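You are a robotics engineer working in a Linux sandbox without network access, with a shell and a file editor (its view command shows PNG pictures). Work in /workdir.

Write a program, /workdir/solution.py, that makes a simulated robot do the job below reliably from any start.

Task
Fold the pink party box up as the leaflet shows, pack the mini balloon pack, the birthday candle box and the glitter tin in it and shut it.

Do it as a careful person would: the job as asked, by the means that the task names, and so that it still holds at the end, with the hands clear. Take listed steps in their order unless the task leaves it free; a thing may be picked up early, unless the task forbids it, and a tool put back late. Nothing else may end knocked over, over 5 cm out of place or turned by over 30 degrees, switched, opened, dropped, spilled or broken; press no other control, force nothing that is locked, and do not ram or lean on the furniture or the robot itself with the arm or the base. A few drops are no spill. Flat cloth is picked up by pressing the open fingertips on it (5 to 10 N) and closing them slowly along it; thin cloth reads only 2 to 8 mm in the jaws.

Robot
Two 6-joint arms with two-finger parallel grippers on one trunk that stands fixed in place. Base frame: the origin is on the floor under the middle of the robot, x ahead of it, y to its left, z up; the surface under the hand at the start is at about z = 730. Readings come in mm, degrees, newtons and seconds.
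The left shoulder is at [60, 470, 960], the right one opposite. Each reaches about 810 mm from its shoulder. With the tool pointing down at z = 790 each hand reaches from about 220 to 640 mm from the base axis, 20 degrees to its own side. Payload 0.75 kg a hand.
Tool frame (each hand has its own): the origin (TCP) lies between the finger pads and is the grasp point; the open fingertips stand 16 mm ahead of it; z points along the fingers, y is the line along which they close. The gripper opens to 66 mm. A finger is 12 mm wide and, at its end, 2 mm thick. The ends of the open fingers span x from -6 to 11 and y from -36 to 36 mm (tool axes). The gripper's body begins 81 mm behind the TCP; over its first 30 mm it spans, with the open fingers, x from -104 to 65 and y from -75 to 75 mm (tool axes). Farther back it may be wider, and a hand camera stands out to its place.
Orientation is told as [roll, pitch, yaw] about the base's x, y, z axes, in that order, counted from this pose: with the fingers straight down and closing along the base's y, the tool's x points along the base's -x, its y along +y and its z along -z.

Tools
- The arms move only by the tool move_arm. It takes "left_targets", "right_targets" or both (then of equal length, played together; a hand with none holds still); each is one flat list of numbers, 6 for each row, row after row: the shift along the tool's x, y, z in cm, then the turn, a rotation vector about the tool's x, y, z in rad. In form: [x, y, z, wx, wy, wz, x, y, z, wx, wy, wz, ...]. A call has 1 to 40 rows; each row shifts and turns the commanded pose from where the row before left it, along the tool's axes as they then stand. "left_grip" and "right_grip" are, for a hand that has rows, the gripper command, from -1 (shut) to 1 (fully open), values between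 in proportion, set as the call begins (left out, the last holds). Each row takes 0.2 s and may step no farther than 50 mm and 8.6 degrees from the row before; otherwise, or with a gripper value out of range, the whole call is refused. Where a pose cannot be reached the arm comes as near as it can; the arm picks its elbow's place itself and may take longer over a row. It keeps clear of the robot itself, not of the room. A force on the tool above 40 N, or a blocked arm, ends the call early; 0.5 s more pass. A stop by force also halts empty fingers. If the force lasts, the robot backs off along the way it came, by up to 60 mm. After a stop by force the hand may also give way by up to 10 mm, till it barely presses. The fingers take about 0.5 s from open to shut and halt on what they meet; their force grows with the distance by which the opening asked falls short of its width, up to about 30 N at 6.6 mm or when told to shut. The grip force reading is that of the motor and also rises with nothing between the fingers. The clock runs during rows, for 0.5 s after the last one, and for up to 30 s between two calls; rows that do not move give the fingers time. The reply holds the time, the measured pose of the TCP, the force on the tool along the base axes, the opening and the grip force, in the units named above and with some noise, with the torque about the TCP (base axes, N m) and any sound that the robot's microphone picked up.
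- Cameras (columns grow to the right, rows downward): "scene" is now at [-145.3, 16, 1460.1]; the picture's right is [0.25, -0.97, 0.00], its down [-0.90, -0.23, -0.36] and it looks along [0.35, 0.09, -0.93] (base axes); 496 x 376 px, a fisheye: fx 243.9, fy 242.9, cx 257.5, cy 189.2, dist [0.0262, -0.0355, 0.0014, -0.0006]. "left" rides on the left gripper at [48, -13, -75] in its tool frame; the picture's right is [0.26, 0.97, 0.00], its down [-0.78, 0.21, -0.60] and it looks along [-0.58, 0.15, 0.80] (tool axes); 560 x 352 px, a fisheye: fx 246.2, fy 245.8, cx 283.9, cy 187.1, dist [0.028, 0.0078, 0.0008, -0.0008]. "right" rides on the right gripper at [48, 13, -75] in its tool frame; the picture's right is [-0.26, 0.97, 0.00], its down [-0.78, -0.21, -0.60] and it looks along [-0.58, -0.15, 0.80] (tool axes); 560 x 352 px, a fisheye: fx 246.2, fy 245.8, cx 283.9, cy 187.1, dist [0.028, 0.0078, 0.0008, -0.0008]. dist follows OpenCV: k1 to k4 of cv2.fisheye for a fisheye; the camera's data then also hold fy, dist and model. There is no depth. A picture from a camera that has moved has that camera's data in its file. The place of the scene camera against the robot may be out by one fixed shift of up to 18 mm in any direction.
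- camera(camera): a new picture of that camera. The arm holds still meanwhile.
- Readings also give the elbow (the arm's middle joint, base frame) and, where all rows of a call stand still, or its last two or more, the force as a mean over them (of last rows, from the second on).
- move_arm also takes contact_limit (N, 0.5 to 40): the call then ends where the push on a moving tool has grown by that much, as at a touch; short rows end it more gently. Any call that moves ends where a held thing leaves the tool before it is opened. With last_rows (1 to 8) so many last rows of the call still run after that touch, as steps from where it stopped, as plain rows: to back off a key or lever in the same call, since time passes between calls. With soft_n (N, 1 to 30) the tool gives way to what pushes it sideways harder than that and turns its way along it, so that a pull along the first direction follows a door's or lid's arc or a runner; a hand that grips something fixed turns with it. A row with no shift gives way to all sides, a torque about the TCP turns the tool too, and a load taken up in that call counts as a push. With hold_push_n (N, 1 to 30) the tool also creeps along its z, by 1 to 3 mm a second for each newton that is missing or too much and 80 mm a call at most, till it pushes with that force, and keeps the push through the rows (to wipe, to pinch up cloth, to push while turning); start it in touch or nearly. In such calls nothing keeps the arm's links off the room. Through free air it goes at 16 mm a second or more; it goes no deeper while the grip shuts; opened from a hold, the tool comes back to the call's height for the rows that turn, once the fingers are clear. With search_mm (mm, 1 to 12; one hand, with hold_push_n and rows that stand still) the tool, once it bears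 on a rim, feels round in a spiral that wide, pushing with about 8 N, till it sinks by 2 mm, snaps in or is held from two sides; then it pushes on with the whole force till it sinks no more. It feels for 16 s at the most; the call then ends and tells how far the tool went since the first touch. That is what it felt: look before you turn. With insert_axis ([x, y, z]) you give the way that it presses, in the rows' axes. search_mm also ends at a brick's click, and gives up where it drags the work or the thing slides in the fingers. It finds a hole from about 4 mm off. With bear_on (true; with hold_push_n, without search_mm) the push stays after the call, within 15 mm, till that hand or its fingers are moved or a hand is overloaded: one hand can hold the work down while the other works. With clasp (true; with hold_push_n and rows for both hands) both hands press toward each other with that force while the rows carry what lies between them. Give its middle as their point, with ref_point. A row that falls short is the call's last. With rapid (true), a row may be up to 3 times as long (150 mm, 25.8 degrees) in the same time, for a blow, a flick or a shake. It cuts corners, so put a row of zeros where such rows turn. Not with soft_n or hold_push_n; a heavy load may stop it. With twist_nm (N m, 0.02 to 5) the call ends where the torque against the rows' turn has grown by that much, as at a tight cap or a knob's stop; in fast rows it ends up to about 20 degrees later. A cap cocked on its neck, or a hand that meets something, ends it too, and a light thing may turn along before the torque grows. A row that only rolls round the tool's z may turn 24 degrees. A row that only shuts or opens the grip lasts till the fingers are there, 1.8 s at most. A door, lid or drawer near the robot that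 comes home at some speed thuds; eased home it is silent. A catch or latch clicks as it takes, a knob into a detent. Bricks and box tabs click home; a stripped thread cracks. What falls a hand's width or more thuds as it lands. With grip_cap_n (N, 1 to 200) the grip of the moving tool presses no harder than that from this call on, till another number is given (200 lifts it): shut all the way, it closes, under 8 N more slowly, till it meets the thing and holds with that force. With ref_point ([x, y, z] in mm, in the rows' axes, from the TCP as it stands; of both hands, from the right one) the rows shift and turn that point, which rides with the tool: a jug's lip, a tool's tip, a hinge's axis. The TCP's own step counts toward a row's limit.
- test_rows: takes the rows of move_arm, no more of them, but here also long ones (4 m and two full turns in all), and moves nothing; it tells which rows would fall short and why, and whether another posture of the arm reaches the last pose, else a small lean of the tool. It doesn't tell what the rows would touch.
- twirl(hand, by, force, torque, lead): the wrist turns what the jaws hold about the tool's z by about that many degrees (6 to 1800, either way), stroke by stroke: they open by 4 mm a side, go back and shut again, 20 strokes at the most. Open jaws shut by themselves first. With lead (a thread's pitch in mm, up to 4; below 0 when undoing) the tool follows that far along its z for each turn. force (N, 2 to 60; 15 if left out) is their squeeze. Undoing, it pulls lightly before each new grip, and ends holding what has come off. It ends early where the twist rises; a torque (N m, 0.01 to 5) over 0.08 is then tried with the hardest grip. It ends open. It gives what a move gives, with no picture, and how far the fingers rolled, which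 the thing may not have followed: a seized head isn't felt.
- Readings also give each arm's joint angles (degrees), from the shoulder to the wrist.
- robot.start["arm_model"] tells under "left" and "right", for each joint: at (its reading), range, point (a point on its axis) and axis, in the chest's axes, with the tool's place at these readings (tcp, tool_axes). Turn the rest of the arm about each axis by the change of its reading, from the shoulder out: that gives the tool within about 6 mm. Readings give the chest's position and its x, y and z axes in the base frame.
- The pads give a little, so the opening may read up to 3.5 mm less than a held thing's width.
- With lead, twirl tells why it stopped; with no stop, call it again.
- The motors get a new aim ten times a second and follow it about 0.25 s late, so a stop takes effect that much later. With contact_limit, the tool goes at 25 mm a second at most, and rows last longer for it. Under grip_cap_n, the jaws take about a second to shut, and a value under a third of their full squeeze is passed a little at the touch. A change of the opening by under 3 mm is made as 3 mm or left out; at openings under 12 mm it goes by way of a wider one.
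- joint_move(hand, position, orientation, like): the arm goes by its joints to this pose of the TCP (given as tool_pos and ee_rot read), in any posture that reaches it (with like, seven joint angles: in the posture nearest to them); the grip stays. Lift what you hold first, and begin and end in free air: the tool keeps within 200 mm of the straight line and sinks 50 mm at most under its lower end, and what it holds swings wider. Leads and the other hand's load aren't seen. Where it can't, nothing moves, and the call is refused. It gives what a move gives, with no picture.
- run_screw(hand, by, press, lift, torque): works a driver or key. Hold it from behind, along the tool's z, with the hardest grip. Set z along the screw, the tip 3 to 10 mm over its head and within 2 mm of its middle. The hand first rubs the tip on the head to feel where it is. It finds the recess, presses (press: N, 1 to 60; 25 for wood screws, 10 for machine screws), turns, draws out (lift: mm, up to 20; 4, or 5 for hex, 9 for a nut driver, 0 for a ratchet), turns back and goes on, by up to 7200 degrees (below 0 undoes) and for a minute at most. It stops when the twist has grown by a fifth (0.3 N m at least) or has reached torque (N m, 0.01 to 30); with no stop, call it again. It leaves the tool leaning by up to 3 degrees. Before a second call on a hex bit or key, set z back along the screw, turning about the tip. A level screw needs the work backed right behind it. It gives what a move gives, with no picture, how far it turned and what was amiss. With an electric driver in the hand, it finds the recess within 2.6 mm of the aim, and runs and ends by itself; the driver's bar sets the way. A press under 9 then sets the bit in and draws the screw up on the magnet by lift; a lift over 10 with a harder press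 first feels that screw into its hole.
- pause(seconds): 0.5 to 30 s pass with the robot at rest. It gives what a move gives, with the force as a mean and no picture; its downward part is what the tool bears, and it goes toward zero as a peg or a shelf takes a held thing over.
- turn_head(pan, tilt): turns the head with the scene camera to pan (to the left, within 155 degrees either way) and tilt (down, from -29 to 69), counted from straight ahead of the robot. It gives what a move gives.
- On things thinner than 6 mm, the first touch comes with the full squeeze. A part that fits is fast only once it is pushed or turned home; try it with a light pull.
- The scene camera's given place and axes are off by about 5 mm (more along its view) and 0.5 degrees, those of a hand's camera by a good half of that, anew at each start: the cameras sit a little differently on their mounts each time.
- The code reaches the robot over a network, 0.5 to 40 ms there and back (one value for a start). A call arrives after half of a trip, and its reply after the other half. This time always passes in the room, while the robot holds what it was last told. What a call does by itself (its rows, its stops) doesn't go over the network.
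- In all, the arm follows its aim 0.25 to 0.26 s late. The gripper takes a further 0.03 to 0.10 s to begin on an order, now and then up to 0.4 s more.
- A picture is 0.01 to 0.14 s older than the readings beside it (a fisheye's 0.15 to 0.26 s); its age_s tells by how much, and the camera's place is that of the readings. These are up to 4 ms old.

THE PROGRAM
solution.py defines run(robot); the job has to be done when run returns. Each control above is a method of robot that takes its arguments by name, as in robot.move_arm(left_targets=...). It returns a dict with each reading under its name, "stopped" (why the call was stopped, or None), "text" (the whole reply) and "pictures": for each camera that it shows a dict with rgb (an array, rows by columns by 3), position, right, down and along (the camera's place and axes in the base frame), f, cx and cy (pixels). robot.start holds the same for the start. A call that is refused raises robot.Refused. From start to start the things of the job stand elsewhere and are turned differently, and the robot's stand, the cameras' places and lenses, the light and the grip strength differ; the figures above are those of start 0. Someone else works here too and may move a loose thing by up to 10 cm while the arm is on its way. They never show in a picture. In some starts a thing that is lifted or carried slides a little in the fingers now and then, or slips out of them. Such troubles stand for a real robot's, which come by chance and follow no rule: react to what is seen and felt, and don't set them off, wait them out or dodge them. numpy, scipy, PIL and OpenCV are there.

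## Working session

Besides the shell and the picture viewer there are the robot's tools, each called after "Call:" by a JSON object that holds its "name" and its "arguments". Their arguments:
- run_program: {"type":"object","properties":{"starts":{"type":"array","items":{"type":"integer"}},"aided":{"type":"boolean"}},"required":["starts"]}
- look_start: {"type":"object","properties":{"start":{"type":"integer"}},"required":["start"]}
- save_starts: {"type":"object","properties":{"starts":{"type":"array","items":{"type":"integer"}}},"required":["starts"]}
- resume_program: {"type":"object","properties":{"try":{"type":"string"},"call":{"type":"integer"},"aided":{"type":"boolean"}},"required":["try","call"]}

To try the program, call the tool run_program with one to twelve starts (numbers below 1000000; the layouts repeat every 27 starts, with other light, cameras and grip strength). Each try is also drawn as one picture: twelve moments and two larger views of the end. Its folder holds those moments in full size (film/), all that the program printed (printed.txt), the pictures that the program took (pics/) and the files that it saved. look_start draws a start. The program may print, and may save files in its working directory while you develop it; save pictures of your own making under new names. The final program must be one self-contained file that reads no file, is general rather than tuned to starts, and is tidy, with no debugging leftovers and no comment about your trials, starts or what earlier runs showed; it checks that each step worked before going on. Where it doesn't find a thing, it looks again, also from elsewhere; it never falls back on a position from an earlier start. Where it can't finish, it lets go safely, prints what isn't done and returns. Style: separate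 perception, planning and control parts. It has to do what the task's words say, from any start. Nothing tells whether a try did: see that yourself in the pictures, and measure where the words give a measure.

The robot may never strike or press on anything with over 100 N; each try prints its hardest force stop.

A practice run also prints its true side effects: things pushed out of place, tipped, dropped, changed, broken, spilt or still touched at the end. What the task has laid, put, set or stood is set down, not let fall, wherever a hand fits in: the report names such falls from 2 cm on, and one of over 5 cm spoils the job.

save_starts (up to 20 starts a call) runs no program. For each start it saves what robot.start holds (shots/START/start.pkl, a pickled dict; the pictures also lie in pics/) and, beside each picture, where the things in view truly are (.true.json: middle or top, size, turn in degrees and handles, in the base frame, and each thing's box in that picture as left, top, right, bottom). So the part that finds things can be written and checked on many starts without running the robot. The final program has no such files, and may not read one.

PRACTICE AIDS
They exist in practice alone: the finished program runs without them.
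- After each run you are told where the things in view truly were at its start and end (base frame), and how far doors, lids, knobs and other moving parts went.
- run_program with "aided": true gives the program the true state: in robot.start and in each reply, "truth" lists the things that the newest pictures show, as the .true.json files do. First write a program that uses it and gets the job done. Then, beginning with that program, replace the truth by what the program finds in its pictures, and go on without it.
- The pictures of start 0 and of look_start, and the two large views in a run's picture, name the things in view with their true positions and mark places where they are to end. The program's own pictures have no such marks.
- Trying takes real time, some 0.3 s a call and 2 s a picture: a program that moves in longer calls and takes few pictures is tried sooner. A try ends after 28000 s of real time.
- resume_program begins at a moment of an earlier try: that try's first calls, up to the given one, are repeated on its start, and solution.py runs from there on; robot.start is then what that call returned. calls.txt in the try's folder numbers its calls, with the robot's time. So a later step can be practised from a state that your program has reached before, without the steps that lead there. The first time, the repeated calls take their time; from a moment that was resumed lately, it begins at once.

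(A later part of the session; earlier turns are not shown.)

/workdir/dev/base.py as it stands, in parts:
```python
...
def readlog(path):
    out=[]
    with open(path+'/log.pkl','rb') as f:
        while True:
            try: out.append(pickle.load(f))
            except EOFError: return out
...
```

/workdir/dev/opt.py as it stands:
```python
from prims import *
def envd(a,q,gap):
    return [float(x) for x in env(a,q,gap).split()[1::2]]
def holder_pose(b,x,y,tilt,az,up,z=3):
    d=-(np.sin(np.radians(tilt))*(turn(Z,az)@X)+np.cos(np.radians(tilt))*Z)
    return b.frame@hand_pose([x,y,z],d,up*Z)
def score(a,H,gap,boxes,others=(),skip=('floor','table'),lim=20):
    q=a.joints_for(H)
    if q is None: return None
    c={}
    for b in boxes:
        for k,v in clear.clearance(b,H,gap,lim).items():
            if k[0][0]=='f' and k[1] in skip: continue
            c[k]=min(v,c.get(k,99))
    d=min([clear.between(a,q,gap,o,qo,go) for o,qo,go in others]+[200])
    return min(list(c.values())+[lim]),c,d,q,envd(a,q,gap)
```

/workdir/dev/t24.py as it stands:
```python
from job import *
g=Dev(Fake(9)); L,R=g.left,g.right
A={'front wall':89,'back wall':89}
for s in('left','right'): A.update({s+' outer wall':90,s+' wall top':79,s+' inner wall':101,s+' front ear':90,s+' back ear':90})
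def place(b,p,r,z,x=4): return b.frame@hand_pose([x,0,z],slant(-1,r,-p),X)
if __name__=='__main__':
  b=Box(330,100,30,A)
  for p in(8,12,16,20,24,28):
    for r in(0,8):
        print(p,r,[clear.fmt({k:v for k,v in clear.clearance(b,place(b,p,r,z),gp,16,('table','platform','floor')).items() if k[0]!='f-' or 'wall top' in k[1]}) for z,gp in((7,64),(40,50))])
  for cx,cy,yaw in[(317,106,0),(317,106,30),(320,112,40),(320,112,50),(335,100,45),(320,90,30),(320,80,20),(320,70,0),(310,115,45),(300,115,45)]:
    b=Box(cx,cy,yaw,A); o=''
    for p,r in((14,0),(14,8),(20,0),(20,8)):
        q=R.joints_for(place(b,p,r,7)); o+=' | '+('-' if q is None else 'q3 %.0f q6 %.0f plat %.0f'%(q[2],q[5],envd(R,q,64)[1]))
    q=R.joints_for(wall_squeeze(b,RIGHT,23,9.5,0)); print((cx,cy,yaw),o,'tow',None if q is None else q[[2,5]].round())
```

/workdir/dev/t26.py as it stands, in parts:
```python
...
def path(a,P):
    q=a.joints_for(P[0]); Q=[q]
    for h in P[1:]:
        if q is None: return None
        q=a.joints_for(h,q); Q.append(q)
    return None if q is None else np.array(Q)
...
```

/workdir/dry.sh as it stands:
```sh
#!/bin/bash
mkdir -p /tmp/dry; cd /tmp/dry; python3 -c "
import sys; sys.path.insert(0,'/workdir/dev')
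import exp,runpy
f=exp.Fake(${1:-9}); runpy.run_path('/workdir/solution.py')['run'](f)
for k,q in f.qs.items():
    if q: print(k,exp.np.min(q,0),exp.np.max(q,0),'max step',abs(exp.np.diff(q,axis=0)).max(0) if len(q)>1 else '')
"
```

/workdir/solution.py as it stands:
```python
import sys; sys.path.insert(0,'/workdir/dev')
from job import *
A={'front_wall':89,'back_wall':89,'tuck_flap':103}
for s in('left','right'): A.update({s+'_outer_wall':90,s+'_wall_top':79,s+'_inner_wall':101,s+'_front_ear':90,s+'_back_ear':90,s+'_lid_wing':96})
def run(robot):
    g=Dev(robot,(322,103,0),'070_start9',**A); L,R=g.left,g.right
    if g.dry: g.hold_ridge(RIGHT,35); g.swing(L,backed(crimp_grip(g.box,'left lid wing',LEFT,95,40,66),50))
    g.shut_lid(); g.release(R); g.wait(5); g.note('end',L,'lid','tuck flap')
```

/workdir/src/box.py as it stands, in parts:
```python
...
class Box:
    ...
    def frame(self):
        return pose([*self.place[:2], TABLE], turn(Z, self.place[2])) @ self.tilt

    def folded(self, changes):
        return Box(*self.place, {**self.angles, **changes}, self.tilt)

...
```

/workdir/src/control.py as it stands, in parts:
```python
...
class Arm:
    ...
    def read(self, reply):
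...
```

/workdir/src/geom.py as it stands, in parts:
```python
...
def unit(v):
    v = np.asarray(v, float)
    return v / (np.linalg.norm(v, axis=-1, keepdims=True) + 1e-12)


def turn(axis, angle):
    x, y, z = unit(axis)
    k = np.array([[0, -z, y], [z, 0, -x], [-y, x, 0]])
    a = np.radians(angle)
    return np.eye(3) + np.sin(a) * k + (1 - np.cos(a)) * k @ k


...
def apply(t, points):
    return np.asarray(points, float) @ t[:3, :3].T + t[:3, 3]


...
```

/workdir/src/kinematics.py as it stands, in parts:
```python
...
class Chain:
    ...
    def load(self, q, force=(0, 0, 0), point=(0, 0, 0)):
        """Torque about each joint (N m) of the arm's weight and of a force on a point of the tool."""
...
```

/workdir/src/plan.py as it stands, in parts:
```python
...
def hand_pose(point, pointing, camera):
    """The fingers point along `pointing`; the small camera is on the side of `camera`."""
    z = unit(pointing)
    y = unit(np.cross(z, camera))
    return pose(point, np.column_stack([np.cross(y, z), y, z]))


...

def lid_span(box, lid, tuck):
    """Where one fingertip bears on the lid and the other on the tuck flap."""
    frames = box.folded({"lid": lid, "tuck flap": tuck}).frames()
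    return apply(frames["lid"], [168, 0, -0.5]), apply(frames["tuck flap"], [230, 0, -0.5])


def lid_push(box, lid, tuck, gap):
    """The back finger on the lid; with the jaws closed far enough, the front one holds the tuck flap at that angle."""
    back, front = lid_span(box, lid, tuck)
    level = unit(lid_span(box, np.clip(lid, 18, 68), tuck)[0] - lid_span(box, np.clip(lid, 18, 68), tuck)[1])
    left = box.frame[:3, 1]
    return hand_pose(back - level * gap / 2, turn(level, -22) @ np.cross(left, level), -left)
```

```bash
cd /workdir && cat dev/job.py dev/exp.py dev/base.py dev/t26.py; tail -5 runs/070_start9/calls.txt; cat runs/070_start9/printed.txt | tail -40
```

```text
"""Job with start-9 calibration and the true state"""
import sys; sys.path[:0]=['/workdir/dev','/workdir/src']
from rig import *
from steps import *
from opt import envd
class Dev(Job):
    def __init__(s,robot,place=None,run=None,**ang):
        s.dry=isinstance(robot,Fake); s.T={}; super().__init__(Logged(robot)); s.true=None; s.worst={}; s.n=0; s.now=0
        for a in(s.left,s.right): a.errors=np.array(CAL[a.side],float)
        s.truth(robot.start if s.dry else s.robot.camera(camera='scene')); s.box=s.true
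        if s.dry and place: s.box=s.true=Box(*place,{k.replace('_',' '):v for k,v in ang.items()})
        elif run and not s.dry: s.restore(run,robot.start['t'])
        elif ang: s.box=s.true=s.true.folded({k.replace('_',' '):v for k,v in ang.items() if k.replace('_',' ') not in s.T}); s.shot('scene'); s.box=s.true
    KEYS=('command','command_known','aim','lead','trim','push','push_point')
    states={}; watch=False
    def keep(s):
        import pickle,copy
        s.states[s.now]=copy.deepcopy(([{k:getattr(a,k) for k in s.KEYS} for a in(s.left,s.right)],(s.box.place,s.box.angles,s.box.tilt),s.true.angles)); pickle.dump(s.states,open('states.pkl','wb'))
    def restore(s,run,t):
        import pickle
        S=pickle.load(open('/workdir/runs/%s/states.pkl'%run,'rb')); k=min(S,key=lambda k:abs(k-t)); assert abs(k-t)<.5,(t,list(S))
        for a,d in zip((s.left,s.right),S[k][0]): a.__dict__.update(d)
        s.box=Box(*S[k][1][0],*S[k][1][1:]); s.true=s.true.folded({n:v for n,v in S[k][2].items() if n not in s.T})
    def truth(s,o):
        if 'truth' not in o or (s.dry and s.true): return
        t=o['truth']; t=t['things'] if isinstance(t,dict) else t
        s.G={**getattr(s,'G',{}),**{x['name']:x for x in t}}
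        s.T={x['name'].replace('pink party ','').replace('box ',''):x for x in t}
        ang=dict(s.true.angles) if s.true else {}; ang.update({n:x['now'] for n,x in s.T.items() if n in PANELS})
        p=s.T['box']['centre'][:2]+[s.T['box']['yaw']+90] if 'box' in s.T else s.true.place
        N=[n for n in s.T if n in PANELS and 'ear' not in n and 'wing' not in n]
        def res(x):
            F=Box(*x,ang).frames(); return np.concatenate([(apply(F[n],PANELS[n].crease)-s.T[n]['pivot'])[:2] for n in N]+[(x-p)*[1,1,.5]])
        s.true=Box(*least_squares(res,np.array(p,float)).x,ang)
    def take(s,o):
        super().take(o); s.truth(o); s.now=o.get('t',0); s.n+=1; t=o.get('text','')
        if o.get('stopped'): print('STOP',o['stopped'][:110])
        for w in('click','thud','crack','out of reach'):
            if w in t: print('HEARD',t[max(0,t.find(w)-40):t.find(w)+100].replace('\n',' '))
        return o
    def shot(s,cam):
        o=s.robot.camera(camera=cam); s.truth(o); s.now=o.get('t',s.now); A={a.side:a for a in(s.left,s.right)}
        s.robot.note('shot',cam=cam,hands={n:a.hand for n,a in A.items()},cams={n:a.camera_at(a.joints) for n,a in A.items()},gaps={n:a.gap for n,a in A.items()},joints={n:a.joints for n,a in A.items()},box=(s.true.place,s.true.angles))
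    def look(s,expected={}):
        s.box=s.box.folded(expected)
        if s.dry: return
        s.shot('scene'); s.box=Box(*s.true.place,{**s.box.angles,**{n:x['now'] for n,x in s.T.items() if n in PANELS}})
    FULL={'balloon pack':'mini balloon pack','candle box':'birthday candle box','glitter tin':'glitter tin'}
    def find(s,name):
        if not s.dry: s.shot('scene')
        x=s.G[s.FULL[name]]; return pose([*x['centre'][:2],x['foot_top_z'][0]],turn(Z,x['yaw']+90))
    def press(s,a,c,f,point=(0,0,0)):
        if not s.dry: return super().press(a,c,f,point)
        s.move(a,[c]); return 0
    def glide(s,a,t,away=9*Z,**k):
        return s.move(a,[t],**k) if s.dry else super().glide(a,t,away,**k)
    def play(s,a,path,gap=None,**k):
        if s.dry:
            o=s.right if a is s.left else s.left; g=a.gap if gap is None else gap
            for q in list(path)[::2]:
                e=envd(a,q,g); W=clear.cloud(a,q,g)
                for n,v in zip(('stand','plat','board','arms','q5','lim'),e+[clear.between(a,q,g,o,o.aim,o.gap),abs(q[4]),min((q-a.chain.limits[:,0]).min(),(a.chain.limits[:,1]-q).min())]):
                    s.worst[n]=min(v,s.worst.get(n,999))
                if s.watch:
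                    for k2,v in clear.clearance(s.box,a.hand_at(q),g,15,('table','platform')).items(): k2=k2[0]+'/'+short(k2[1]); s.worst[k2]=min(v,s.worst.get(k2,99))
        return super().play(a,path,gap=gap,**k)
    def swing(s,a,t,**k):
        import control,time
        if not s.dry: return super().swing(a,t,**k)
        P=[]; old=s.play; s.play=lambda a,path,**kk:(P.extend(path),old(a,path,**kk))[1]; t0=time.time(); r=super().swing(a,t,**k); del s.play
        T=cKDTree(box_points(s.box)); s.worst['swing']=min(s.worst.get('swing',99),min(T.query(arm_points(a,q,a.gap))[0].min() for q in P)); return r
    def note(s,lab,a,*names):
        if s.dry:
            print(lab,a.side[0],' '.join('%s %.0f'%kv for kv in s.worst.items() if kv[1]<30)); s.worst={}; return
        s.shot('scene'); T=dict(s.T)
        for c in(a.side,'left' if a.side=='right' else 'right'):
            if any(n not in T for n in names): s.shot(c); T.update(s.T)
        s.T=T; s.keep()
        B=s.true.frame; h=inverse(B)@a.hand; f=lambda v,p=0:'['+' '.join('%.*f'%(p,x) for x in v)+']'
        print('%.0fs'%s.now,lab,f(h[:3,3]),'e',f(B[:3,:3].T@(a.hand-a.goal)[:3,3]),'g%.1f'%a.gap,'F',f(B[:3,:3].T@a.force),' '.join('%s=%.0f%s'%(short(n),s.true.angles[n],'' if n in s.T else '?') for n in names),f(s.true.place),'t%s'%s.T.get('box',{}).get('tilt'))
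"""development helpers: calibrated rig for start 9"""
import sys; sys.path[:0]=['/workdir/dev','/workdir/src']
from base import Logged, readlog
from control import *
np.set_printoptions(suppress=True,linewidth=200,precision=1)
CAL={'left':[.38,.06,.22,-.58,1.5,3.23,7.33,.96,1.16,-2.33,1.37,3.64,.24,-.03,-.03],'right':[-.3,-.38,.25,.75,-.84,2.5,-4.68,-1.68,.61,-.48,1.21,-1.64,-.3,0,0]}
class Rig:
    def __init__(s,robot):
        s.robot=robot=Logged(robot); s.arms={}
        for side in('left','right'):
            a=s.arms[side]=Arm(robot.start,side); a.errors=np.array(CAL[side],float)
        s.L,s.R=s.arms['left'],s.arms['right']; s.T={}; s.take(robot.start)
    def sync(s,a):
        p=a.reading[:3,3]+[0,0,3]; r=to_rpy(a.reading[:3,:3]); o=s.robot.joint_move(hand=a.side,position=p.tolist(),orientation=r.tolist()); s.take(o); a.resync(); a.command=pose(p,from_rpy(r))
    def take(s,o):
        if 'left_tool_pos' in o:
            for a in s.arms.values(): a.read(o)
        if 'truth' in o:
            t=o['truth']; t=t['things'] if isinstance(t,dict) else t
            s.T={x['name'].replace('pink party ','').replace('box ',''):x for x in t}
    def move(s,paths,grip={},speed=100,spin=35,still=0,**k):
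        """paths: arm -> list of poses"""
        Q={}
        n=max(len(p) for p in paths.values()); cur={a:a.goal for a in paths}; q={a:a.aim for a in paths}
        for a in paths: Q[a]=[]
        for i in range(n):
            m=1
            for a,p in paths.items():
                d,an=gap_between(cur[a],p[min(i,len(p)-1)]); m=max(m,int(np.ceil(max(d/speed,an/spin)/ROW_TIME)))
            for a,p in paths.items():
                t=p[min(i,len(p)-1)]
                for j in range(1,m+1):
                    q[a]=a.joints_for(blend(cur[a],t,j/m),q[a])
                    if q[a] is None: raise Trouble('reach %s %d %s'%(a.side,i,t))
                    Q[a].append(q[a])
                cur[a]=t
        for a in Q: Q[a]+=[Q[a][-1]]*still
        N=len(next(iter(Q.values())))
        for i in range(0,N,40):
            args=dict(k)
            for a in Q:
                args[a.side+'_targets']=[float(x) for qq in Q[a][i:i+40] for x in a.drive(qq)]
                if a in grip: args[a.side+'_grip']=float(np.clip(grip[a]/33-1,-1,1))
            o=s.robot.move_arm(**args); s.take(o)
            if o['stopped']:
                print('STOP',o['stopped'][:150])
                for a in Q: a.resync()
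                return o
        return o
    def go(s,a,*poses,grip=None,**k): return s.move({a:list(poses)},{} if grip is None else {a:grip},**k)
    def shot(s,cam):
        o=s.robot.camera(camera=cam); s.take(o)
        s.robot.note('shot',cam=cam,hands={n:a.hand for n,a in s.arms.items()},cams={n:a.camera_at(a.joints) for n,a in s.arms.items()},gaps={n:a.gap for n,a in s.arms.items()})
        return o['pictures'][cam]
def down(p,yaw=0,tilt=0,toward=0):
    """hand pose: fingers down, turned by yaw, then leaned so that the fingers point toward that heading"""
    return pose(p,turn(turn(Z,toward+90)@X,-tilt)@turn(Z,yaw)@FINGERS_DOWN)
def jump(g,a,hand,like=None):
    t=pose(-a.errors[6:9])@hand@inverse(TIP); q=a.chain.solve(t,(a.aim if like is None else np.array(like,float)))-a.errors[:6]; c=a.chain.forward(q-SAG*a.chain.load(q))
    o=g.robot.joint_move(hand=a.side,position=c[:3,3].tolist(),orientation=to_rpy(c[:3,:3]).tolist(),like=np.insert(q,2,0).tolist()); g.take(o); a.resync(); a.command=c; a.aim=q
    return q
class Fake:
    """kinematic stand-in for dry runs"""
    Refused=Exception
    def __init__(s,n=9):
        import pickle,json
        s.start=pickle.load(open('/workdir/shots/%d/start.pkl'%n,'rb')); s.o=dict(s.start,text=''); s.C={k:Chain(s.start,k) for k in('left','right')}
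        T={t['name']:t for c in('scene','left','right') for t in json.load(open('/workdir/shots/%d/pics/000_%s.true.json'%(n,c)))['things']}; s.start['truth']=s.o['truth']=list(T.values())
        s.q={k:c.home.copy() for k,c in s.C.items()}; s.cmd={k:c.forward(c.home) for k,c in s.C.items()}; s.qs={k:[] for k in s.C}
    def upd(s,k):
        q=s.C[k].solve(s.cmd[k],s.q[k]); s.q[k]=s.q[k] if q is None else q; q=s.q[k]+SAG*s.C[k].load(s.q[k]); t=s.C[k].forward(q); s.qs[k].append(q)
        s.o[k+'_tool_pos']=t[:3,3].tolist(); s.o[k+'_ee_rot']=to_rpy(t[:3,:3]).tolist(); s.o[k+'_joint angles']=np.insert(q,2,0).tolist()
    def move_arm(s,**a):
        for k in s.C:
            for r in np.reshape(a.get(k+'_targets',[]),(-1,6)):
                assert np.linalg.norm(r[:3])<=5*(3 if a.get('rapid') else 1) and np.degrees(np.linalg.norm(r[3:]))<=8.6*(3 if a.get('rapid') else 1),r
                s.cmd[k]=s.cmd[k]@pose(r[:3]*10,from_rotvec(np.degrees(r[3:]))); s.upd(k)
            if k+'_grip' in a: s.o[k+'_finger_gap']=(a[k+'_grip']+1)*33
        return dict(s.o)
    def joint_move(s,hand,position,orientation,like=None):
        s.cmd[hand]=pose(position,from_rpy(orientation))
        if like: s.q[hand]=np.array(like)[JOINTS]
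        s.upd(hand); return dict(s.o)
    def camera(s,camera): return dict(s.o)
    def pause(s,seconds): return dict(s.o)
    def turn_head(s,**k): return dict(s.o)
def shots(run):
    out=[]
    for n,tag,name,k,o in readlog(run):
        if name=='camera': pic=o['pictures'][k['camera']]; last=o; num=n
        if name=='note:shot':
            c=dict(pic)
            if k['cam'] in k['cams']:
                t=k['cams'][k['cam']]; c['position']=t[:3,3]; c['right'],c['down'],c['along']=t[:3,:3].T
            c.update(k,truth=last.get('truth'),num=num,tag=tag); out.append(c)
    return out
def boxframe(g):
    t=g.T['box']; return pose(t['centre'][:2]+[730],turn(Z,t['yaw']+90))
def show(g,B,a,lab,*names):
    h=inverse(B)@a.hand; t=g.T.get('box',{})
    print(lab,'tip',h[:3,3],'gap',a.gap,'F',B[:3,:3].T@a.force,'|',' '.join('%s=%s'%(n,g.T[n]['now'] if n in g.T else '?') for n in names),'|',t.get('centre'),t.get('yaw'),t.get('tilt'))
import numpy as np, pickle
from scipy.spatial.transform import Rotation as Ro
R0=np.diag([-1.,1,-1])
def rot(rpy): return Ro.from_euler('xyz',rpy,degrees=True).as_matrix()@R0
def rpy(R): return Ro.from_matrix(R@R0).as_euler('xyz',degrees=True)
def Rx(a): return Ro.from_euler('x',a,degrees=True).as_matrix()
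def Ry(a): return Ro.from_euler('y',a,degrees=True).as_matrix()
def Rz(a): return Ro.from_euler('z',a,degrees=True).as_matrix()
class Logged:
    """Wraps the robot, keeps every call and reply in log.pkl"""
    def __init__(s,robot):
        s._r=robot; s.start=robot.start; s.Refused=robot.Refused; s.f=open('log.pkl','wb'); s.tag=''; s.n=0
        s._put('start',{},robot.start)
    def _put(s,name,k,o):
        o=dict(o)
        pickle.dump((s.n,s.tag,name,k,o),s.f); s.f.flush(); s.n+=1
    def note(s,name,**k):
        pickle.dump((s.n-1,s.tag,'note:'+name,k,{}),s.f); s.f.flush()
    def __getattr__(s,name):
        def call(**k):
            o=getattr(s._r,name)(**k); s._put(name,k,o); return o
        return call
def readlog(path):
    out=[]
    with open(path+'/log.pkl','rb') as f:
        while True:
            try: out.append(pickle.load(f))
            except EOFError: return out
class Arm:
    def __init__(s,robot,side):
        s.r=robot;s.side=side
        s.p=np.array(robot.start[side+'_tool_pos'],float); s.R=rot(robot.start[side+'_ee_rot'])
    def go(s,p,R=None,step=30,still=0,**k):
        p=np.array(p,float); R=s.R if R is None else R
        rv=Ro.from_matrix(s.R.T@R).as_rotvec()
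        n=int(max(1,np.ceil(np.linalg.norm(p-s.p)/step),np.ceil(np.linalg.norm(rv)/0.14)))
        rows=[];Rc=s.R.copy()
        for i in range(n):
            rows+=list(Rc.T@(p-s.p)/n/10)+list(rv/n)
            Rc=Rc@Ro.from_rotvec(rv/n).as_matrix()
        rows+=[0]*6*still
        if 'grip' in k: k[s.side+'_grip']=k.pop('grip')
        o=s.r.move_arm(**{s.side+'_targets':[float(x) for x in rows]},**k)
        s.p=p;s.R=R
        s.r.note('cmd',side=s.side,p=p,R=R)
        return o
from t24 import *
def path(a,P):
    q=a.joints_for(P[0]); Q=[q]
    for h in P[1:]:
        if q is None: return None
        q=a.joints_for(h,q); Q.append(q)
    return None if q is None else np.array(Q)
def margin(a,Q): return min((Q-a.chain.limits[:,0]).min(),(a.chain.limits[:,1]-Q).min())
def rep(lab,a,P,B,gaps,hold,skip):
    Q=path(a,P)
    if Q is None: print(lab,'-'); return
    o=R if a is L else L; qo=o.joints_for(hold); c={}
    for b,h,gp in zip(B,P,gaps):
        for k,v in clear.clearance(b,h,gp,10).items():
            if not(k[0][0]=='f' and k[1] in skip): c[k]=min(v,c.get(k,99))
    W=np.vstack([arm_points(a,q,20) for q in Q]); wr=np.array([a.chain.links(q)[1][4] for q in Q])
    print(lab,'lim %.0f q5 %.0f q3 %.0f room %.0f arms %.0f wx %.0f dq %.0f'%(margin(a,Q),abs(Q[:,4]).min(),Q[:,2].min(),room_left(W),cKDTree(arm_points(o,qo,50)).query(W)[0].min(),wr[:,0].min(),abs(np.diff(Q,axis=0)).max()),clear.fmt(c))
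if __name__=='__main__':
  for m,a in((1,L),(-1,R)):
    b=Box(315,105,0,A); hold=ridge_hold(b,-m,35)
    for n in('tuck flap',SIDE_NAME[m]+' lid wing'):
        if n!='tuck flap': b=b.folded({'tuck flap':105})
        an=np.linspace(0,85 if n=='tuck flap' else 70,7)
        for sl in(15,30,45):
            for cam in(1,-1): rep('%d %s pinch %d %d'%(m,n[-4:],sl,cam),a,[corner_grip(b,n,m,k,sl,cam) for k in an],[b.folded({n:k}) for k in an],[3]*7,hold,(n,))
        an=[35,60,90,125,150,165]; gp=[38,38,38,38,20,11]
        for sl in(50,65,80):
            for cam in(1,-1): rep('%d %s crimp %d %d'%(m,n[-4:],sl,cam),a,[crimp_grip(b,n,m,k,g_,sl,cam) for k,g_ in zip(an,gp)],[b.folded({n:k}) for k in an],gp,hold,(n,'lid'))
373 595.6 s camera
374 604.1 s pause
375 606.7 s move_arm
376 609.2 s pause
377 609.2 s camera
457s ridge 1.2 [-11 80 61] e [-1 -0 0] g50.7 F [-1 1 17] lwt=80 fw=89 bw=89 [317 102 0] t0
464s grip [54 -48 182] e [0 0 -2] g1.8 F [-7 -9 3] tf=0 [317 102 0] t0
469s bent [19 -48 159] e [-4 2 1] g1.8 F [-5 -9 7] tf=84 lid=3 [318 103 1] t0
473s off [22 -91 186] e [-2 2 -0] g19.8 F [5 7 -6] tf=41 lid=1 [318 103 1] t0
480s push [41 -26 149] e [1 2 11] g38.1 F [-5 -8 8] tf=120 lid=6 [318 103 1] t0
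491s crimp [46 -24 129] e [-1 4 7] g6.0 F [-8 -9 5] tf=172 lid=2 [319 103 1] t0
494s off [33 -52 199] e [-1 0 -1] g40.2 F [9 13 -0] tf=103 lid=-0 [319 103 1] t0
503s grip [50 -101 123] e [-1 -0 -1] g1.8 F [-4 -5 3] rlw=-0 [319 103 1] t0
509s bent [24 -80 124] e [0 -0 0] g1.8 F [-3 -10 2] rlw=75 lid=-0 [319 103 1] t0
513s off [22 -115 163] e [2 -1 0] g19.8 F [7 10 -2] rlw=36 lid=-0 [319 103 2] t0
520s push [40 -57 103] e [-2 -1 -1] g38.1 F [-8 -9 4] rlw=123 lid=-2 [319 105 2] t2
531s crimp [46 -45 102] e [3 -1 -2] g12.3 F [-4 -7 5] rlw=162 lid=-1 [320 105 2] t2
534s off [36 -120 121] e [-2 0 -0] g40.5 F [5 7 -6] rlw=97 lid=-1 [320 104 2] t1
542s ridge 2.9 [-11 -79 63] e [-1 1 0] g50.4 F [-4 -3 15] rwt=78 fw=90 bw=90 [320 104 2] t0
546s grip [53 101 122] e [-0 1 -2] g1.8 F [0 1 4] llw=-0 [320 103 2] t0
552s bent [26 79 124] e [-0 -0 -1] g1.8 F [-4 8 1] llw=74 lid=-1 [321 103 2] t0
557s off [24 109 166] e [-1 -2 1] g19.8 F [6 -5 -2] llw=36 lid=-1 [321 103 2] t0
564s push [41 57 106] e [-1 2 1] g38.1 F [-6 6 4] llw=122 lid=-2 [321 102 1] t1
576s crimp [46 44 105] e [3 1 1] g13.5 F [-5 5 4] llw=161 lid=-0 [322 102 1] t2
578s off [34 118 124] e [-3 -0 -0] g39.6 F [6 -2 -6] llw=95 lid=-0 [322 103 1] t0
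589s lid 25 [27 3 133] e [6 3 1] g0.0 F [11 -5 1] lid=18 tf=103 llw=95 [322 103 1] t0
591s lid 45 [1 2 119] e [4 2 2] g0.0 F [9 -5 0] lid=40 tf=103 llw=95 [322 103 1] t0
592s lid 60 [-15 2 102] e [2 2 2] g0.0 F [8 -5 -1] lid=57 tf=103 llw=95 [322 103 1] t0
593s lid 70 [-17 1 97] e [7 1 10] g0.0 F [7 -0 7] lid=60 tf=103 llw=95 [322 103 1] t0
594s lid 80 [-13 -3 95] e [16 -3 20] g0.0 F [5 5 21] lid=63 tf=98 llw=95 [323 103 1] t0
STOP stopped in row 3 (left hand): the force on the tool passed its limit at 40 N (the readings are from after the 
596s lid 92 [-4 -6 91] e [0 0 0] g0.0 F [-2 2 0] lid=63 tf=87 llw=95 [323 103 1] t0
609s end [3 -7 169] e [1 -0 -2] g0.0 F [-0 -1 -5] lid=36 tf=87 [315 103 2] t0
```

```bash
cd /workdir && grep -nE " 57[6-9]\.| 58[0-4]\." runs/070_start9/calls.txt; python3 -c "
import pickle
print(list(pickle.load(open('runs/070_start9/states.pkl','rb')))[-12:])"; cat dev/t24.py dev/clear.py dev/opt.py; ls runs/070_start9 runs/070_start9/film | head -40
```

```text
357:357 576.3 s move_arm
358:358 577.9 s move_arm
359:359 577.9 s camera
360:360 577.9 s camera
[552.2, 557.3, 564.3, 575.5, 577.9, 588.9, 590.7, 591.8, 592.9, 594.1, 595.6, 609.2]
from job import *
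g=Dev(Fake(9)); L,R=g.left,g.right
A={'front wall':89,'back wall':89}
for s in('left','right'): A.update({s+' outer wall':90,s+' wall top':79,s+' inner wall':101,s+' front ear':90,s+' back ear':90})
def place(b,p,r,z,x=4): return b.frame@hand_pose([x,0,z],slant(-1,r,-p),X)
if __name__=='__main__':
  b=Box(330,100,30,A)
  for p in(8,12,16,20,24,28):
    for r in(0,8):
        print(p,r,[clear.fmt({k:v for k,v in clear.clearance(b,place(b,p,r,z),gp,16,('table','platform','floor')).items() if k[0]!='f-' or 'wall top' in k[1]}) for z,gp in((7,64),(40,50))])
  for cx,cy,yaw in[(317,106,0),(317,106,30),(320,112,40),(320,112,50),(335,100,45),(320,90,30),(320,80,20),(320,70,0),(310,115,45),(300,115,45)]:
    b=Box(cx,cy,yaw,A); o=''
    for p,r in((14,0),(14,8),(20,0),(20,8)):
        q=R.joints_for(place(b,p,r,7)); o+=' | '+('-' if q is None else 'q3 %.0f q6 %.0f plat %.0f'%(q[2],q[5],envd(R,q,64)[1]))
    q=R.joints_for(wall_squeeze(b,RIGHT,23,9.5,0)); print((cx,cy,yaw),o,'tow',None if q is None else q[[2,5]].round())
"""clearance model (development only)"""
import sys; sys.path[:0]=['/workdir/dev','/workdir/src']
from box import *
from scipy.spatial import cKDTree
def loft(secs,d):
    """secs: (z,x0,x1,y0,y1) -> surface points"""
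    P=[]
    for a,b in zip(secs,secs[1:]):
        for f in np.linspace(0,1,int(abs(a[0]-b[0])/d)+2):
            z,x0,x1,y0,y1=np.array(a)*(1-f)+np.array(b)*f
            xs=np.linspace(x0,x1,int((x1-x0)/d)+2); ys=np.linspace(y0,y1,int((y1-y0)/d)+2)
            cap=(f==0 and a is secs[0]) or (f==1 and b is secs[-1])
            P+=[(x,y,z) for x in xs for y in ys if cap or x in(x0,x1) or y in(y0,y1)]
    return np.array(P)
FING=loft([(0,-3.5,6,0,2),(-20,-11,11,1.7,10),(-40,-18.5,17,3.5,17),(-60,-26,22,5,24),(-72,-32,25,6,28),(-88,-30,24,6,28)],3)
BODY={'rail':loft([(-88,-24,15,-76,76),(-116,-24,15,-76,76)],6),'cam':loft([(-95,15,63,-25,25),(-118,15,63,-25,25)],6),
      'motor':loft([(-110,-40,25,-20,20),(-160,-40,25,-25,25),(-245,-32,32,-32,32)],8),'d405':loft([(-113,-105,-75,-24,24),(-145,-120,-40,-24,24),(-163,-100,-40,-24,24)],7)}
def parts(gap):
    return {'f+':FING+[0,gap/2,0],'f-':(FING+[0,gap/2,0])*[1,-1,1],**BODY}
def sd2(poly,p):
    a=poly; b=np.roll(poly,-1,0); e=b-a; w=p[:,None]-a; t=np.clip((w*e).sum(2)/(e*e).sum(1),0,1); d=np.linalg.norm(w-t[...,None]*e,axis=2).min(1)
    c=((a[:,1]>p[:,None,1])!=(b[:,1]>p[:,None,1]))&(p[:,None,0]<e[:,0]*(p[:,None,1]-a[:,1])/(e[:,1]+1e-9)+a[:,0])
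    return np.where(c.sum(1)%2,-d,d)
def clearance(box,hand,gap,lim=8,skip=()):
    out={}; F=box.frames() if box else {}
    for pn,P in parts(gap).items():
        W=apply(hand,P)
        out[pn,'table']=W[:,2].min()-TABLE
        out[pn,'platform']=np.hypot(np.maximum(W[:,0]-177,0),np.maximum(W[:,2]-837,0)).min()-8
        for n,f in F.items():
            q=apply(inverse(f),W); dz=abs(q[:,2]-1.5)-1.5; o=PANELS[n].outline; m=(dz<lim)&(q[:,:2]>o.min(0)-lim).all(1)&(q[:,:2]<o.max(0)+lim).all(1)
            if not m.any(): continue
            d=sd2(o,q[m,:2]); dz=dz[m]
            out[pn,n]=np.where(d<0,np.where(dz<-1,d,dz),np.hypot(d,np.maximum(dz,0))).min()
    return {k:v for k,v in out.items() if v<lim and k[1] not in skip}
def cloud(arm,q,gap):
    h=arm.hand_at(q); _,p,_=arm.chain.links(q); P=[apply(h,x[::2]) for x in parts(gap).values()]
    S=np.array([[1,0,0],[-1,0,0],[0,1,0],[0,-1,0],[0,0,1],[0,0,-1]])*32
    for a,b in((p[4],p[2]),):
        for f in np.linspace(0,1,12): P.append(a+f*(b-a)+S)
    return np.vstack(P)
def between(a,qa,ga,b,qb,gb): return cKDTree(cloud(a,qa,ga)).query(cloud(b,qb,gb))[0].min()
def fmt(c): return ' '.join('%s/%s:%.0f'%(a,''.join(w[0] for w in b.split()) if ' ' in b else b,v) for (a,b),v in sorted(c.items(),key=lambda kv:kv[1]))
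from prims import *
def envd(a,q,gap):
    return [float(x) for x in env(a,q,gap).split()[1::2]]
def holder_pose(b,x,y,tilt,az,up,z=3):
    d=-(np.sin(np.radians(tilt))*(turn(Z,az)@X)+np.cos(np.radians(tilt))*Z)
    return b.frame@hand_pose([x,y,z],d,up*Z)
def score(a,H,gap,boxes,others=(),skip=('floor','table'),lim=20):
    q=a.joints_for(H)
    if q is None: return None
    c={}
    for b in boxes:
        for k,v in clear.clearance(b,H,gap,lim).items():
            if k[0][0]=='f' and k[1] in skip: continue
            c[k]=min(v,c.get(k,99))
    d=min([clear.between(a,q,gap,o,qo,go) for o,qo,go in others]+[200])
    return min(list(c.values())+[lim]),c,d,q,envd(a,q,gap)
runs/070_start9:
calls.txt
film
film.png
log.pkl
pics
printed.txt
solution.py
states.pkl

runs/070_start9/film:
00_448s.png
01_457s.png
02_469s.png
03_491s.png
04_509s.png
05_520s.png
06_535s.png
07_546s.png
08_564s.png
09_589s.png
10_593s.png
11_609s.png
```

```bash
cd /workdir && python3 - <<'E'
import re
s=open('src/plan.py').read()
a=s.index('def lid_span')
s=s[:a]+'''def lid_span(box, lid, tuck):
    """Where one fingertip bears on the lid and the other on the tuck flap."""
    frames = box.folded({"lid": lid, "tuck flap": tuck}).frames()
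    return apply(frames["lid"], [168, 22, -0.5]), apply(frames["tuck flap"], [230, 22, -0.5])


def lid_push(box, lid, tuck, gap):
    """The back finger on the lid; with the jaws closed far enough, the front one holds the tuck flap at that angle."""
    level = unit(np.subtract(*lid_span(box, np.clip(lid, 18, 55), tuck)))
    left = box.frame[:3, 1]
    return hand_pose(lid_span(box, lid, tuck)[0] - level * gap / 2, turn(level, -8) @ np.cross(left, level), -left)
'''
open('src/plan.py','w').write(s)
E
./dry.sh 9
```

```text
ridge 0.0 r q5 27
push l lim 17
tuck l 
in l 
open l 
down l 
press l 
off l 
end l q5 28
left [   9.6   11.1   52.6    0.1   32.9 -154.3] [ 57.5  41.2 131.9  88.5 109.6 143.5] max step [2.2 6.5 5.8 3.6 6.6 7.8]
right [ 51.3  13.8  73.2   0.   27.2 -76. ] [ 56.   37.8 103.6  46.1  94.3  51. ] max step [1.  3.2 2.7 2.3 3.4 6.6]
```

Call:
{"name": "resume_program", "arguments": {"try": "070_start9", "call": 360, "aided": true}}

```text
start 9: the program ran to its end; ended at 618 s after 24 calls; force stops 0; side effects: none; picture: runs/071_start9/film.png
truly, at the start (base frame, mm): pink party box middle [358.0, 220.0, 731.0], turned -92.0 degrees; mini balloon pack middle [347.0, -141.0, 747.0], turned 90.0 degrees; pink party box inside top [362.0, 220.0, 733.0], turned -92.0 degrees; birthday candle box middle [517.0, -151.0, 747.0], turned 83.0 degrees; glitter tin middle [432.0, -146.0, 747.0], turned 86.0 degrees; pink party box back wall middle [437.0, 218.0, 731.0], turned to -0.0 degrees (shut 90.0, open 0.0); pink party box right back ear middle [433.0, 116.0, 731.0], turned to 0.0 degrees (shut 90.0, open 0.0); pink party box front wall middle [280.0, 222.0, 731.0], turned to 0.0 degrees (shut 90.0, open 0.0); pink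 party box right outer wall middle [355.0, 109.0, 731.0], turned to -0.0 degrees (shut 90.0, open 0.0); pink party box left back ear middle [439.0, 320.0, 731.0], turned to 0.0 degrees (shut 90.0, open 0.0); pink party box left outer wall middle [362.0, 331.0, 731.0], turned to -0.0 degrees (shut 90.0, open 0.0); pink party box lid middle [515.0, 215.0, 731.0], turned to -0.0 degrees (shut 90.0, open 0.0); pink party box right wall top middle [354.0, 78.0, 731.0], turned to -0.0 degrees (shut 90.0, open 0.0); pink party box right front ear middle [278.0, 120.0, 731.0], turned to -0.0 degrees (shut 90.0, open 0.0); pink party box left wall top middle [362.0, 362.0, 731.0], turned to -0.0 degrees (shut 90.0, open 0.0); pink party box right lid wing middle [513.0, 124.0, 731.0], turned to 0.0 degrees (shut 90.0, open 0.0)
truly, at the end (base frame, mm): pink party box middle [319.0, 103.0, 731.0], turned -87.0 degrees; mini balloon pack middle [326.0, 101.0, 741.0], turned 93.0 degrees; pink party box inside top [323.0, 103.0, 733.0], turned -87.0 degrees; birthday candle box middle [322.0, 99.0, 757.0], turned 91.0 degrees; glitter tin middle [321.0, 98.0, 773.0], turned 72.0 degrees; pink party box tuck flap middle [278.0, 101.0, 819.0], turned to 102.8 degrees (shut 90.0, open 0.0); pink party box lid middle [328.0, 103.0, 814.0], turned to 55.6 degrees (shut 90.0, open 0.0); pink party box left lid wing middle [313.0, 173.0, 798.0], turned to 94.7 degrees (shut 90.0, open 0.0); pink party box right lid wing middle [321.0, 33.0, 798.0], turned to 96.5 degrees (shut 90.0, open 0.0); pink party box right wall top middle [324.0, 23.0, 787.0], turned to 78.3 degrees (shut 90.0, open 0.0); pink party box left wall top middle [315.0, 183.0, 787.0], turned to 80.9 degrees (shut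 90.0, open 0.0); pink party box front wall middle [267.0, 100.0, 759.0], turned to 89.4 degrees (shut 90.0, open 0.0); pink party box right outer wall middle [324.0, 20.0, 759.0], turned to 89.6 degrees (shut 90.0, open 0.0); pink party box right inner wall middle [323.0, 27.0, 761.0], turned to 100.8 degrees (shut 90.0, open 0.0); pink party box right front ear middle [294.0, 21.0, 758.0], turned to 89.4 degrees (shut 90.0, open 0.0); pink party box left inner wall middle [315.0, 179.0, 761.0], turned to 98.3 degrees (shut 90.0, open 0.0)
truly, parts that move: pink party box back wall turns from 90 (shut) to 0 (open) degrees: -0 at the start, -0 to 90 on the way, 90 at the end; pink party box right back ear turns from 90 (shut) to 0 (open) degrees: 0 at the start, 0 to 90 on the way, 89.5 at the end; pink party box front wall turns from 90 (shut) to 0 (open) degrees: 0 at the start, 0 to 89.7 on the way, 89.4 at the end; pink party box right outer wall turns from 90 (shut) to 0 (open) degrees: -0 at the start, -0 to 90.5 on the way, 89.6 at the end; pink party box left back ear turns from 90 (shut) to 0 (open) degrees: 0 at the start, 0 to 90 on the way, 89.4 at the end; pink party box left outer wall turns from 90 (shut) to 0 (open) degrees: -0 at the start, -0 to 90.4 on the way, 89.6 at the end; pink party box lid turns from 90 (shut) to 0 (open) degrees: -0 at the start, -1.7 to 91.5 on the way, 55.6 at the end; pink party box right wall top turns from 90 (shut) to 0 (open) degrees: -0 at the start, -0 to 78.3 on the way, 78.3 at the end
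591s push [-11 25 114] e [8 3 5] g65.7 F [8 -5 -0] lid=29 tf=103 [321 103 2] t0
594s tuck [-7 22 101] e [3 0 5] g38.1 F [6 -6 1] lid=41 tf=124 [319 103 3] t0
596s in [-19 22 82] e [1 -1 4] g36.6 F [-0 3 11] lid=62 tf=130 [319 103 3] t0
597s open [-31 24 74] e [6 1 3] g66.0 F [8 -7 -1] lid=69 tf=104 [319 103 3] t0
599s down [-34 24 58] e [5 1 2] g66.0 F [4 -1 5] lid=87 tf=102 [319 103 3] t0
600s press [-36 26 54] e [2 2 -2] g66.0 F [4 -2 8] lid=91 tf=102 [319 103 3] t0
611s off [-39 23 133] e [0 0 -2] g66.0 F [0 1 -6] lid=56 tf=103 [319 103 3] t0
618s end [-38 22 135] e [1 -1 -0] g66.0 F [1 -0 -5] lid=56 tf=103 [319 103 3] t0
```

View /workdir/runs/071_start9/film.png

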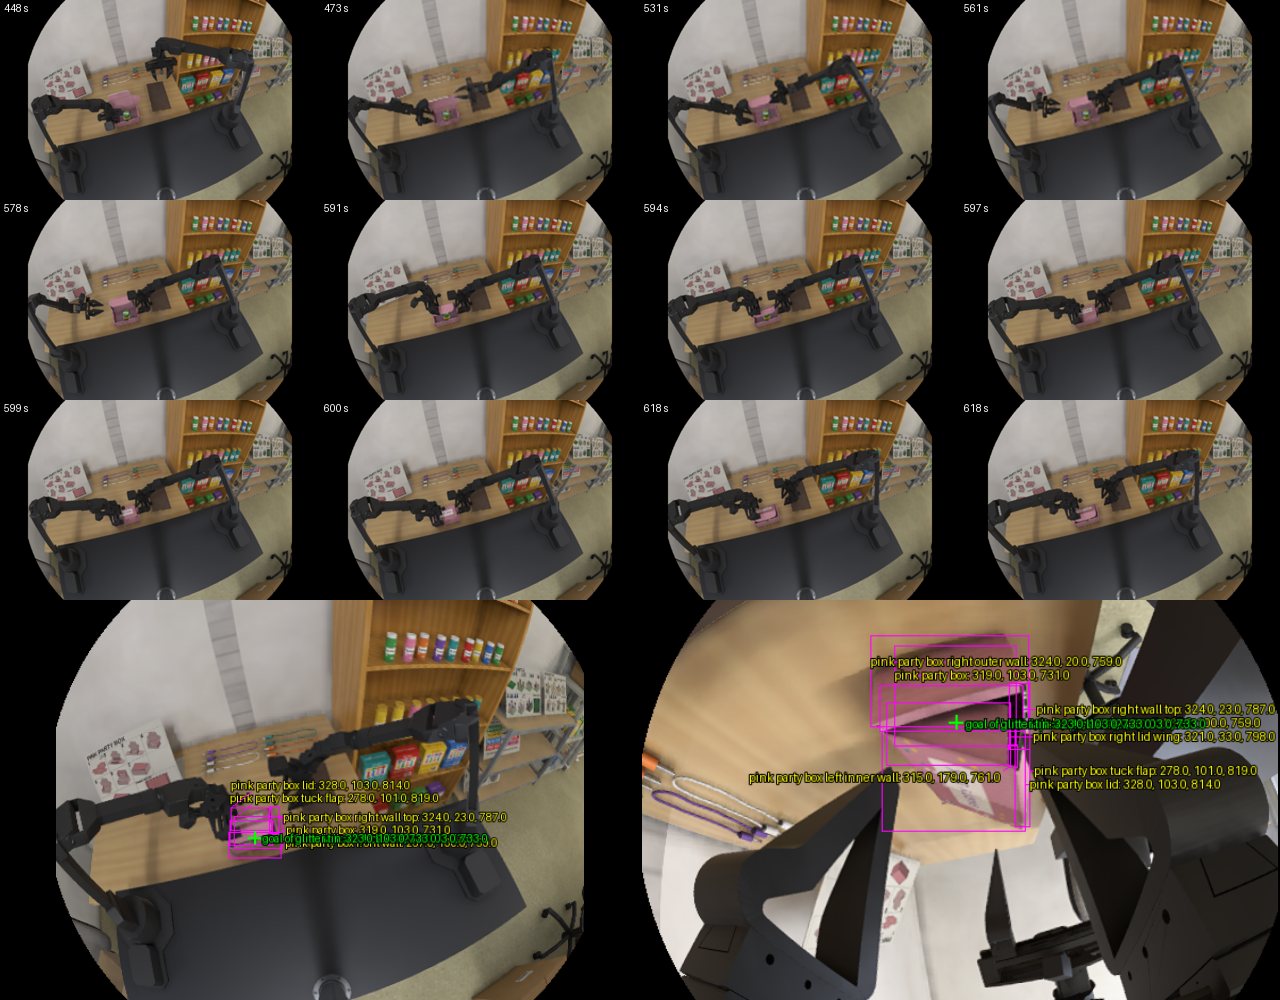

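```bash
cd /workdir; python3 - <<'E'
import sys; sys.path.insert(0,'dev')
from base import readlog
L=readlog('runs/071_start9')
for n,tag,name,k,o in L:
    if name=='move_arm' and o['t']>598 and o['t']<602: print(o['text'][-700:]); print()
import json
t=[o for n,tag,name,k,o in L if 'truth' in o][-3]['truth']
t=t['things'] if isinstance(t,dict) else t
for x in t:
    if 'lid' in x['name'] and 'wing' not in x['name'] or 'tuck' in x['name'] or x['name'].endswith('box') or 'inside' in x['name']: print(x)
E
ls start0/pics shots/9/pics
```

```text
: [4.1, -0.7, 5.1]
left_wrist_torque: [0.15, -0.07, -0.03]
left_finger_gap: 66.0
left_gripper_force: 0.0
left_joint angles: [57.5, 21.1, 0.0, 115.5, 0.4, 32.0, 146.1]
left_elbow: [147.9, 332.1, 1217.8]
right_tool_pos: [313.2, 17.7, 803.3]
right_ee_rot: [-1.3, -34.0, 96.5]
right_contact_force: [-0.4, -0.1, 16.5]
right_wrist_torque: [0.03, -0.33, 0.18]
right_finger_gap: 50.1
right_gripper_force: 0.0
right_joint angles: [55.2, 37.3, 0.0, 92.9, 44.8, 29.8, -76.5]
right_elbow: [191.0, -281.9, 1163.1]
left joints allow a turn about the tool's z of: [320.0, -30.0]
chest position: [-0.3, -0.0, 960.0]
chest axes: [[1.0, 0.0, 0.0002], [0.0, 1.0, 0.0], [-0.0002, 0.0, 1.0]]
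head pan, tilt: [-18.0, 54.3]

0.12, -0.14, 0.08]
left_finger_gap: 66.0
left_gripper_force: 0.1
left_joint angles: [57.6, 21.6, 0.0, 115.7, 0.4, 31.5, 146.1]
left_elbow: [148.9, 330.0, 1217.2]
right_tool_pos: [313.2, 17.7, 803.3]
right_ee_rot: [-1.3, -34.0, 96.4]
right_contact_force: [-0.8, -0.4, 17.9]
right_mean force: [-0.71, -0.26, 17.37]
right_wrist_torque: [0.02, -0.31, 0.15]
right_finger_gap: 50.1
right_gripper_force: 0.0
right_joint angles: [55.2, 37.3, 0.0, 92.9, 44.8, 29.8, -76.5]
right_elbow: [191.0, -281.9, 1163.1]
left joints allow a turn about the tool's z of: [320.0, -30.0]
chest position: [-0.3, -0.0, 960.0]
chest axes: [[1.0, 0.0, 0.0002], [0.0, 1.0, 0.0], [-0.0002, 0.0, 1.0]]
head pan, tilt: [-18.0, 54.3]

{'name': 'pink party box', 'centre': [319.0, 103.0, 731.0], 'size': [166.0, 103.0, 3.0], 'yaw': -87.0, 'tilt': 0, 'foot_top_z': [730.0, 733.0]}
{'name': 'pink party box inside', 'top': [323.0, 103.0, 733.0], 'size': [122.0, 76.0], 'yaw': -87.0}
{'name': 'birthday candle box', 'centre': [322.0, 99.0, 757.0], 'size': [40.0, 68.0, 16.0], 'yaw': 91.0, 'tilt': 0, 'foot_top_z': [749.0, 765.0]}
{'name': 'pink party box tuck flap', 'centre': [278.0, 101.0, 819.0], 'handles': [[273.0, 100.0, 804.0]], 'moves': 'turns', 'axis': [0.06, -1.0, 0.0], 'pivot': [287.0, 101.0, 841.0], 'now': 102.8, 'shut_open': [90.0, 0.0]}
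{'name': 'pink party box lid', 'centre': [328.0, 103.0, 814.0], 'moves': 'turns', 'axis': [0.06, -1.0, 0.0], 'pivot': [370.0, 106.0, 786.0], 'now': 55.6, 'shut_open': [90.0, 0.0]}
shots/9/pics:
000_left.json
000_left.png
000_left.true.json
000_right.json
000_right.png
000_right.true.json
000_scene.json
000_scene.png
000_scene.true.json

start0/pics:
000_left.json
000_left.png
000_right.json
000_right.png
000_scene.json
000_scene.png
```

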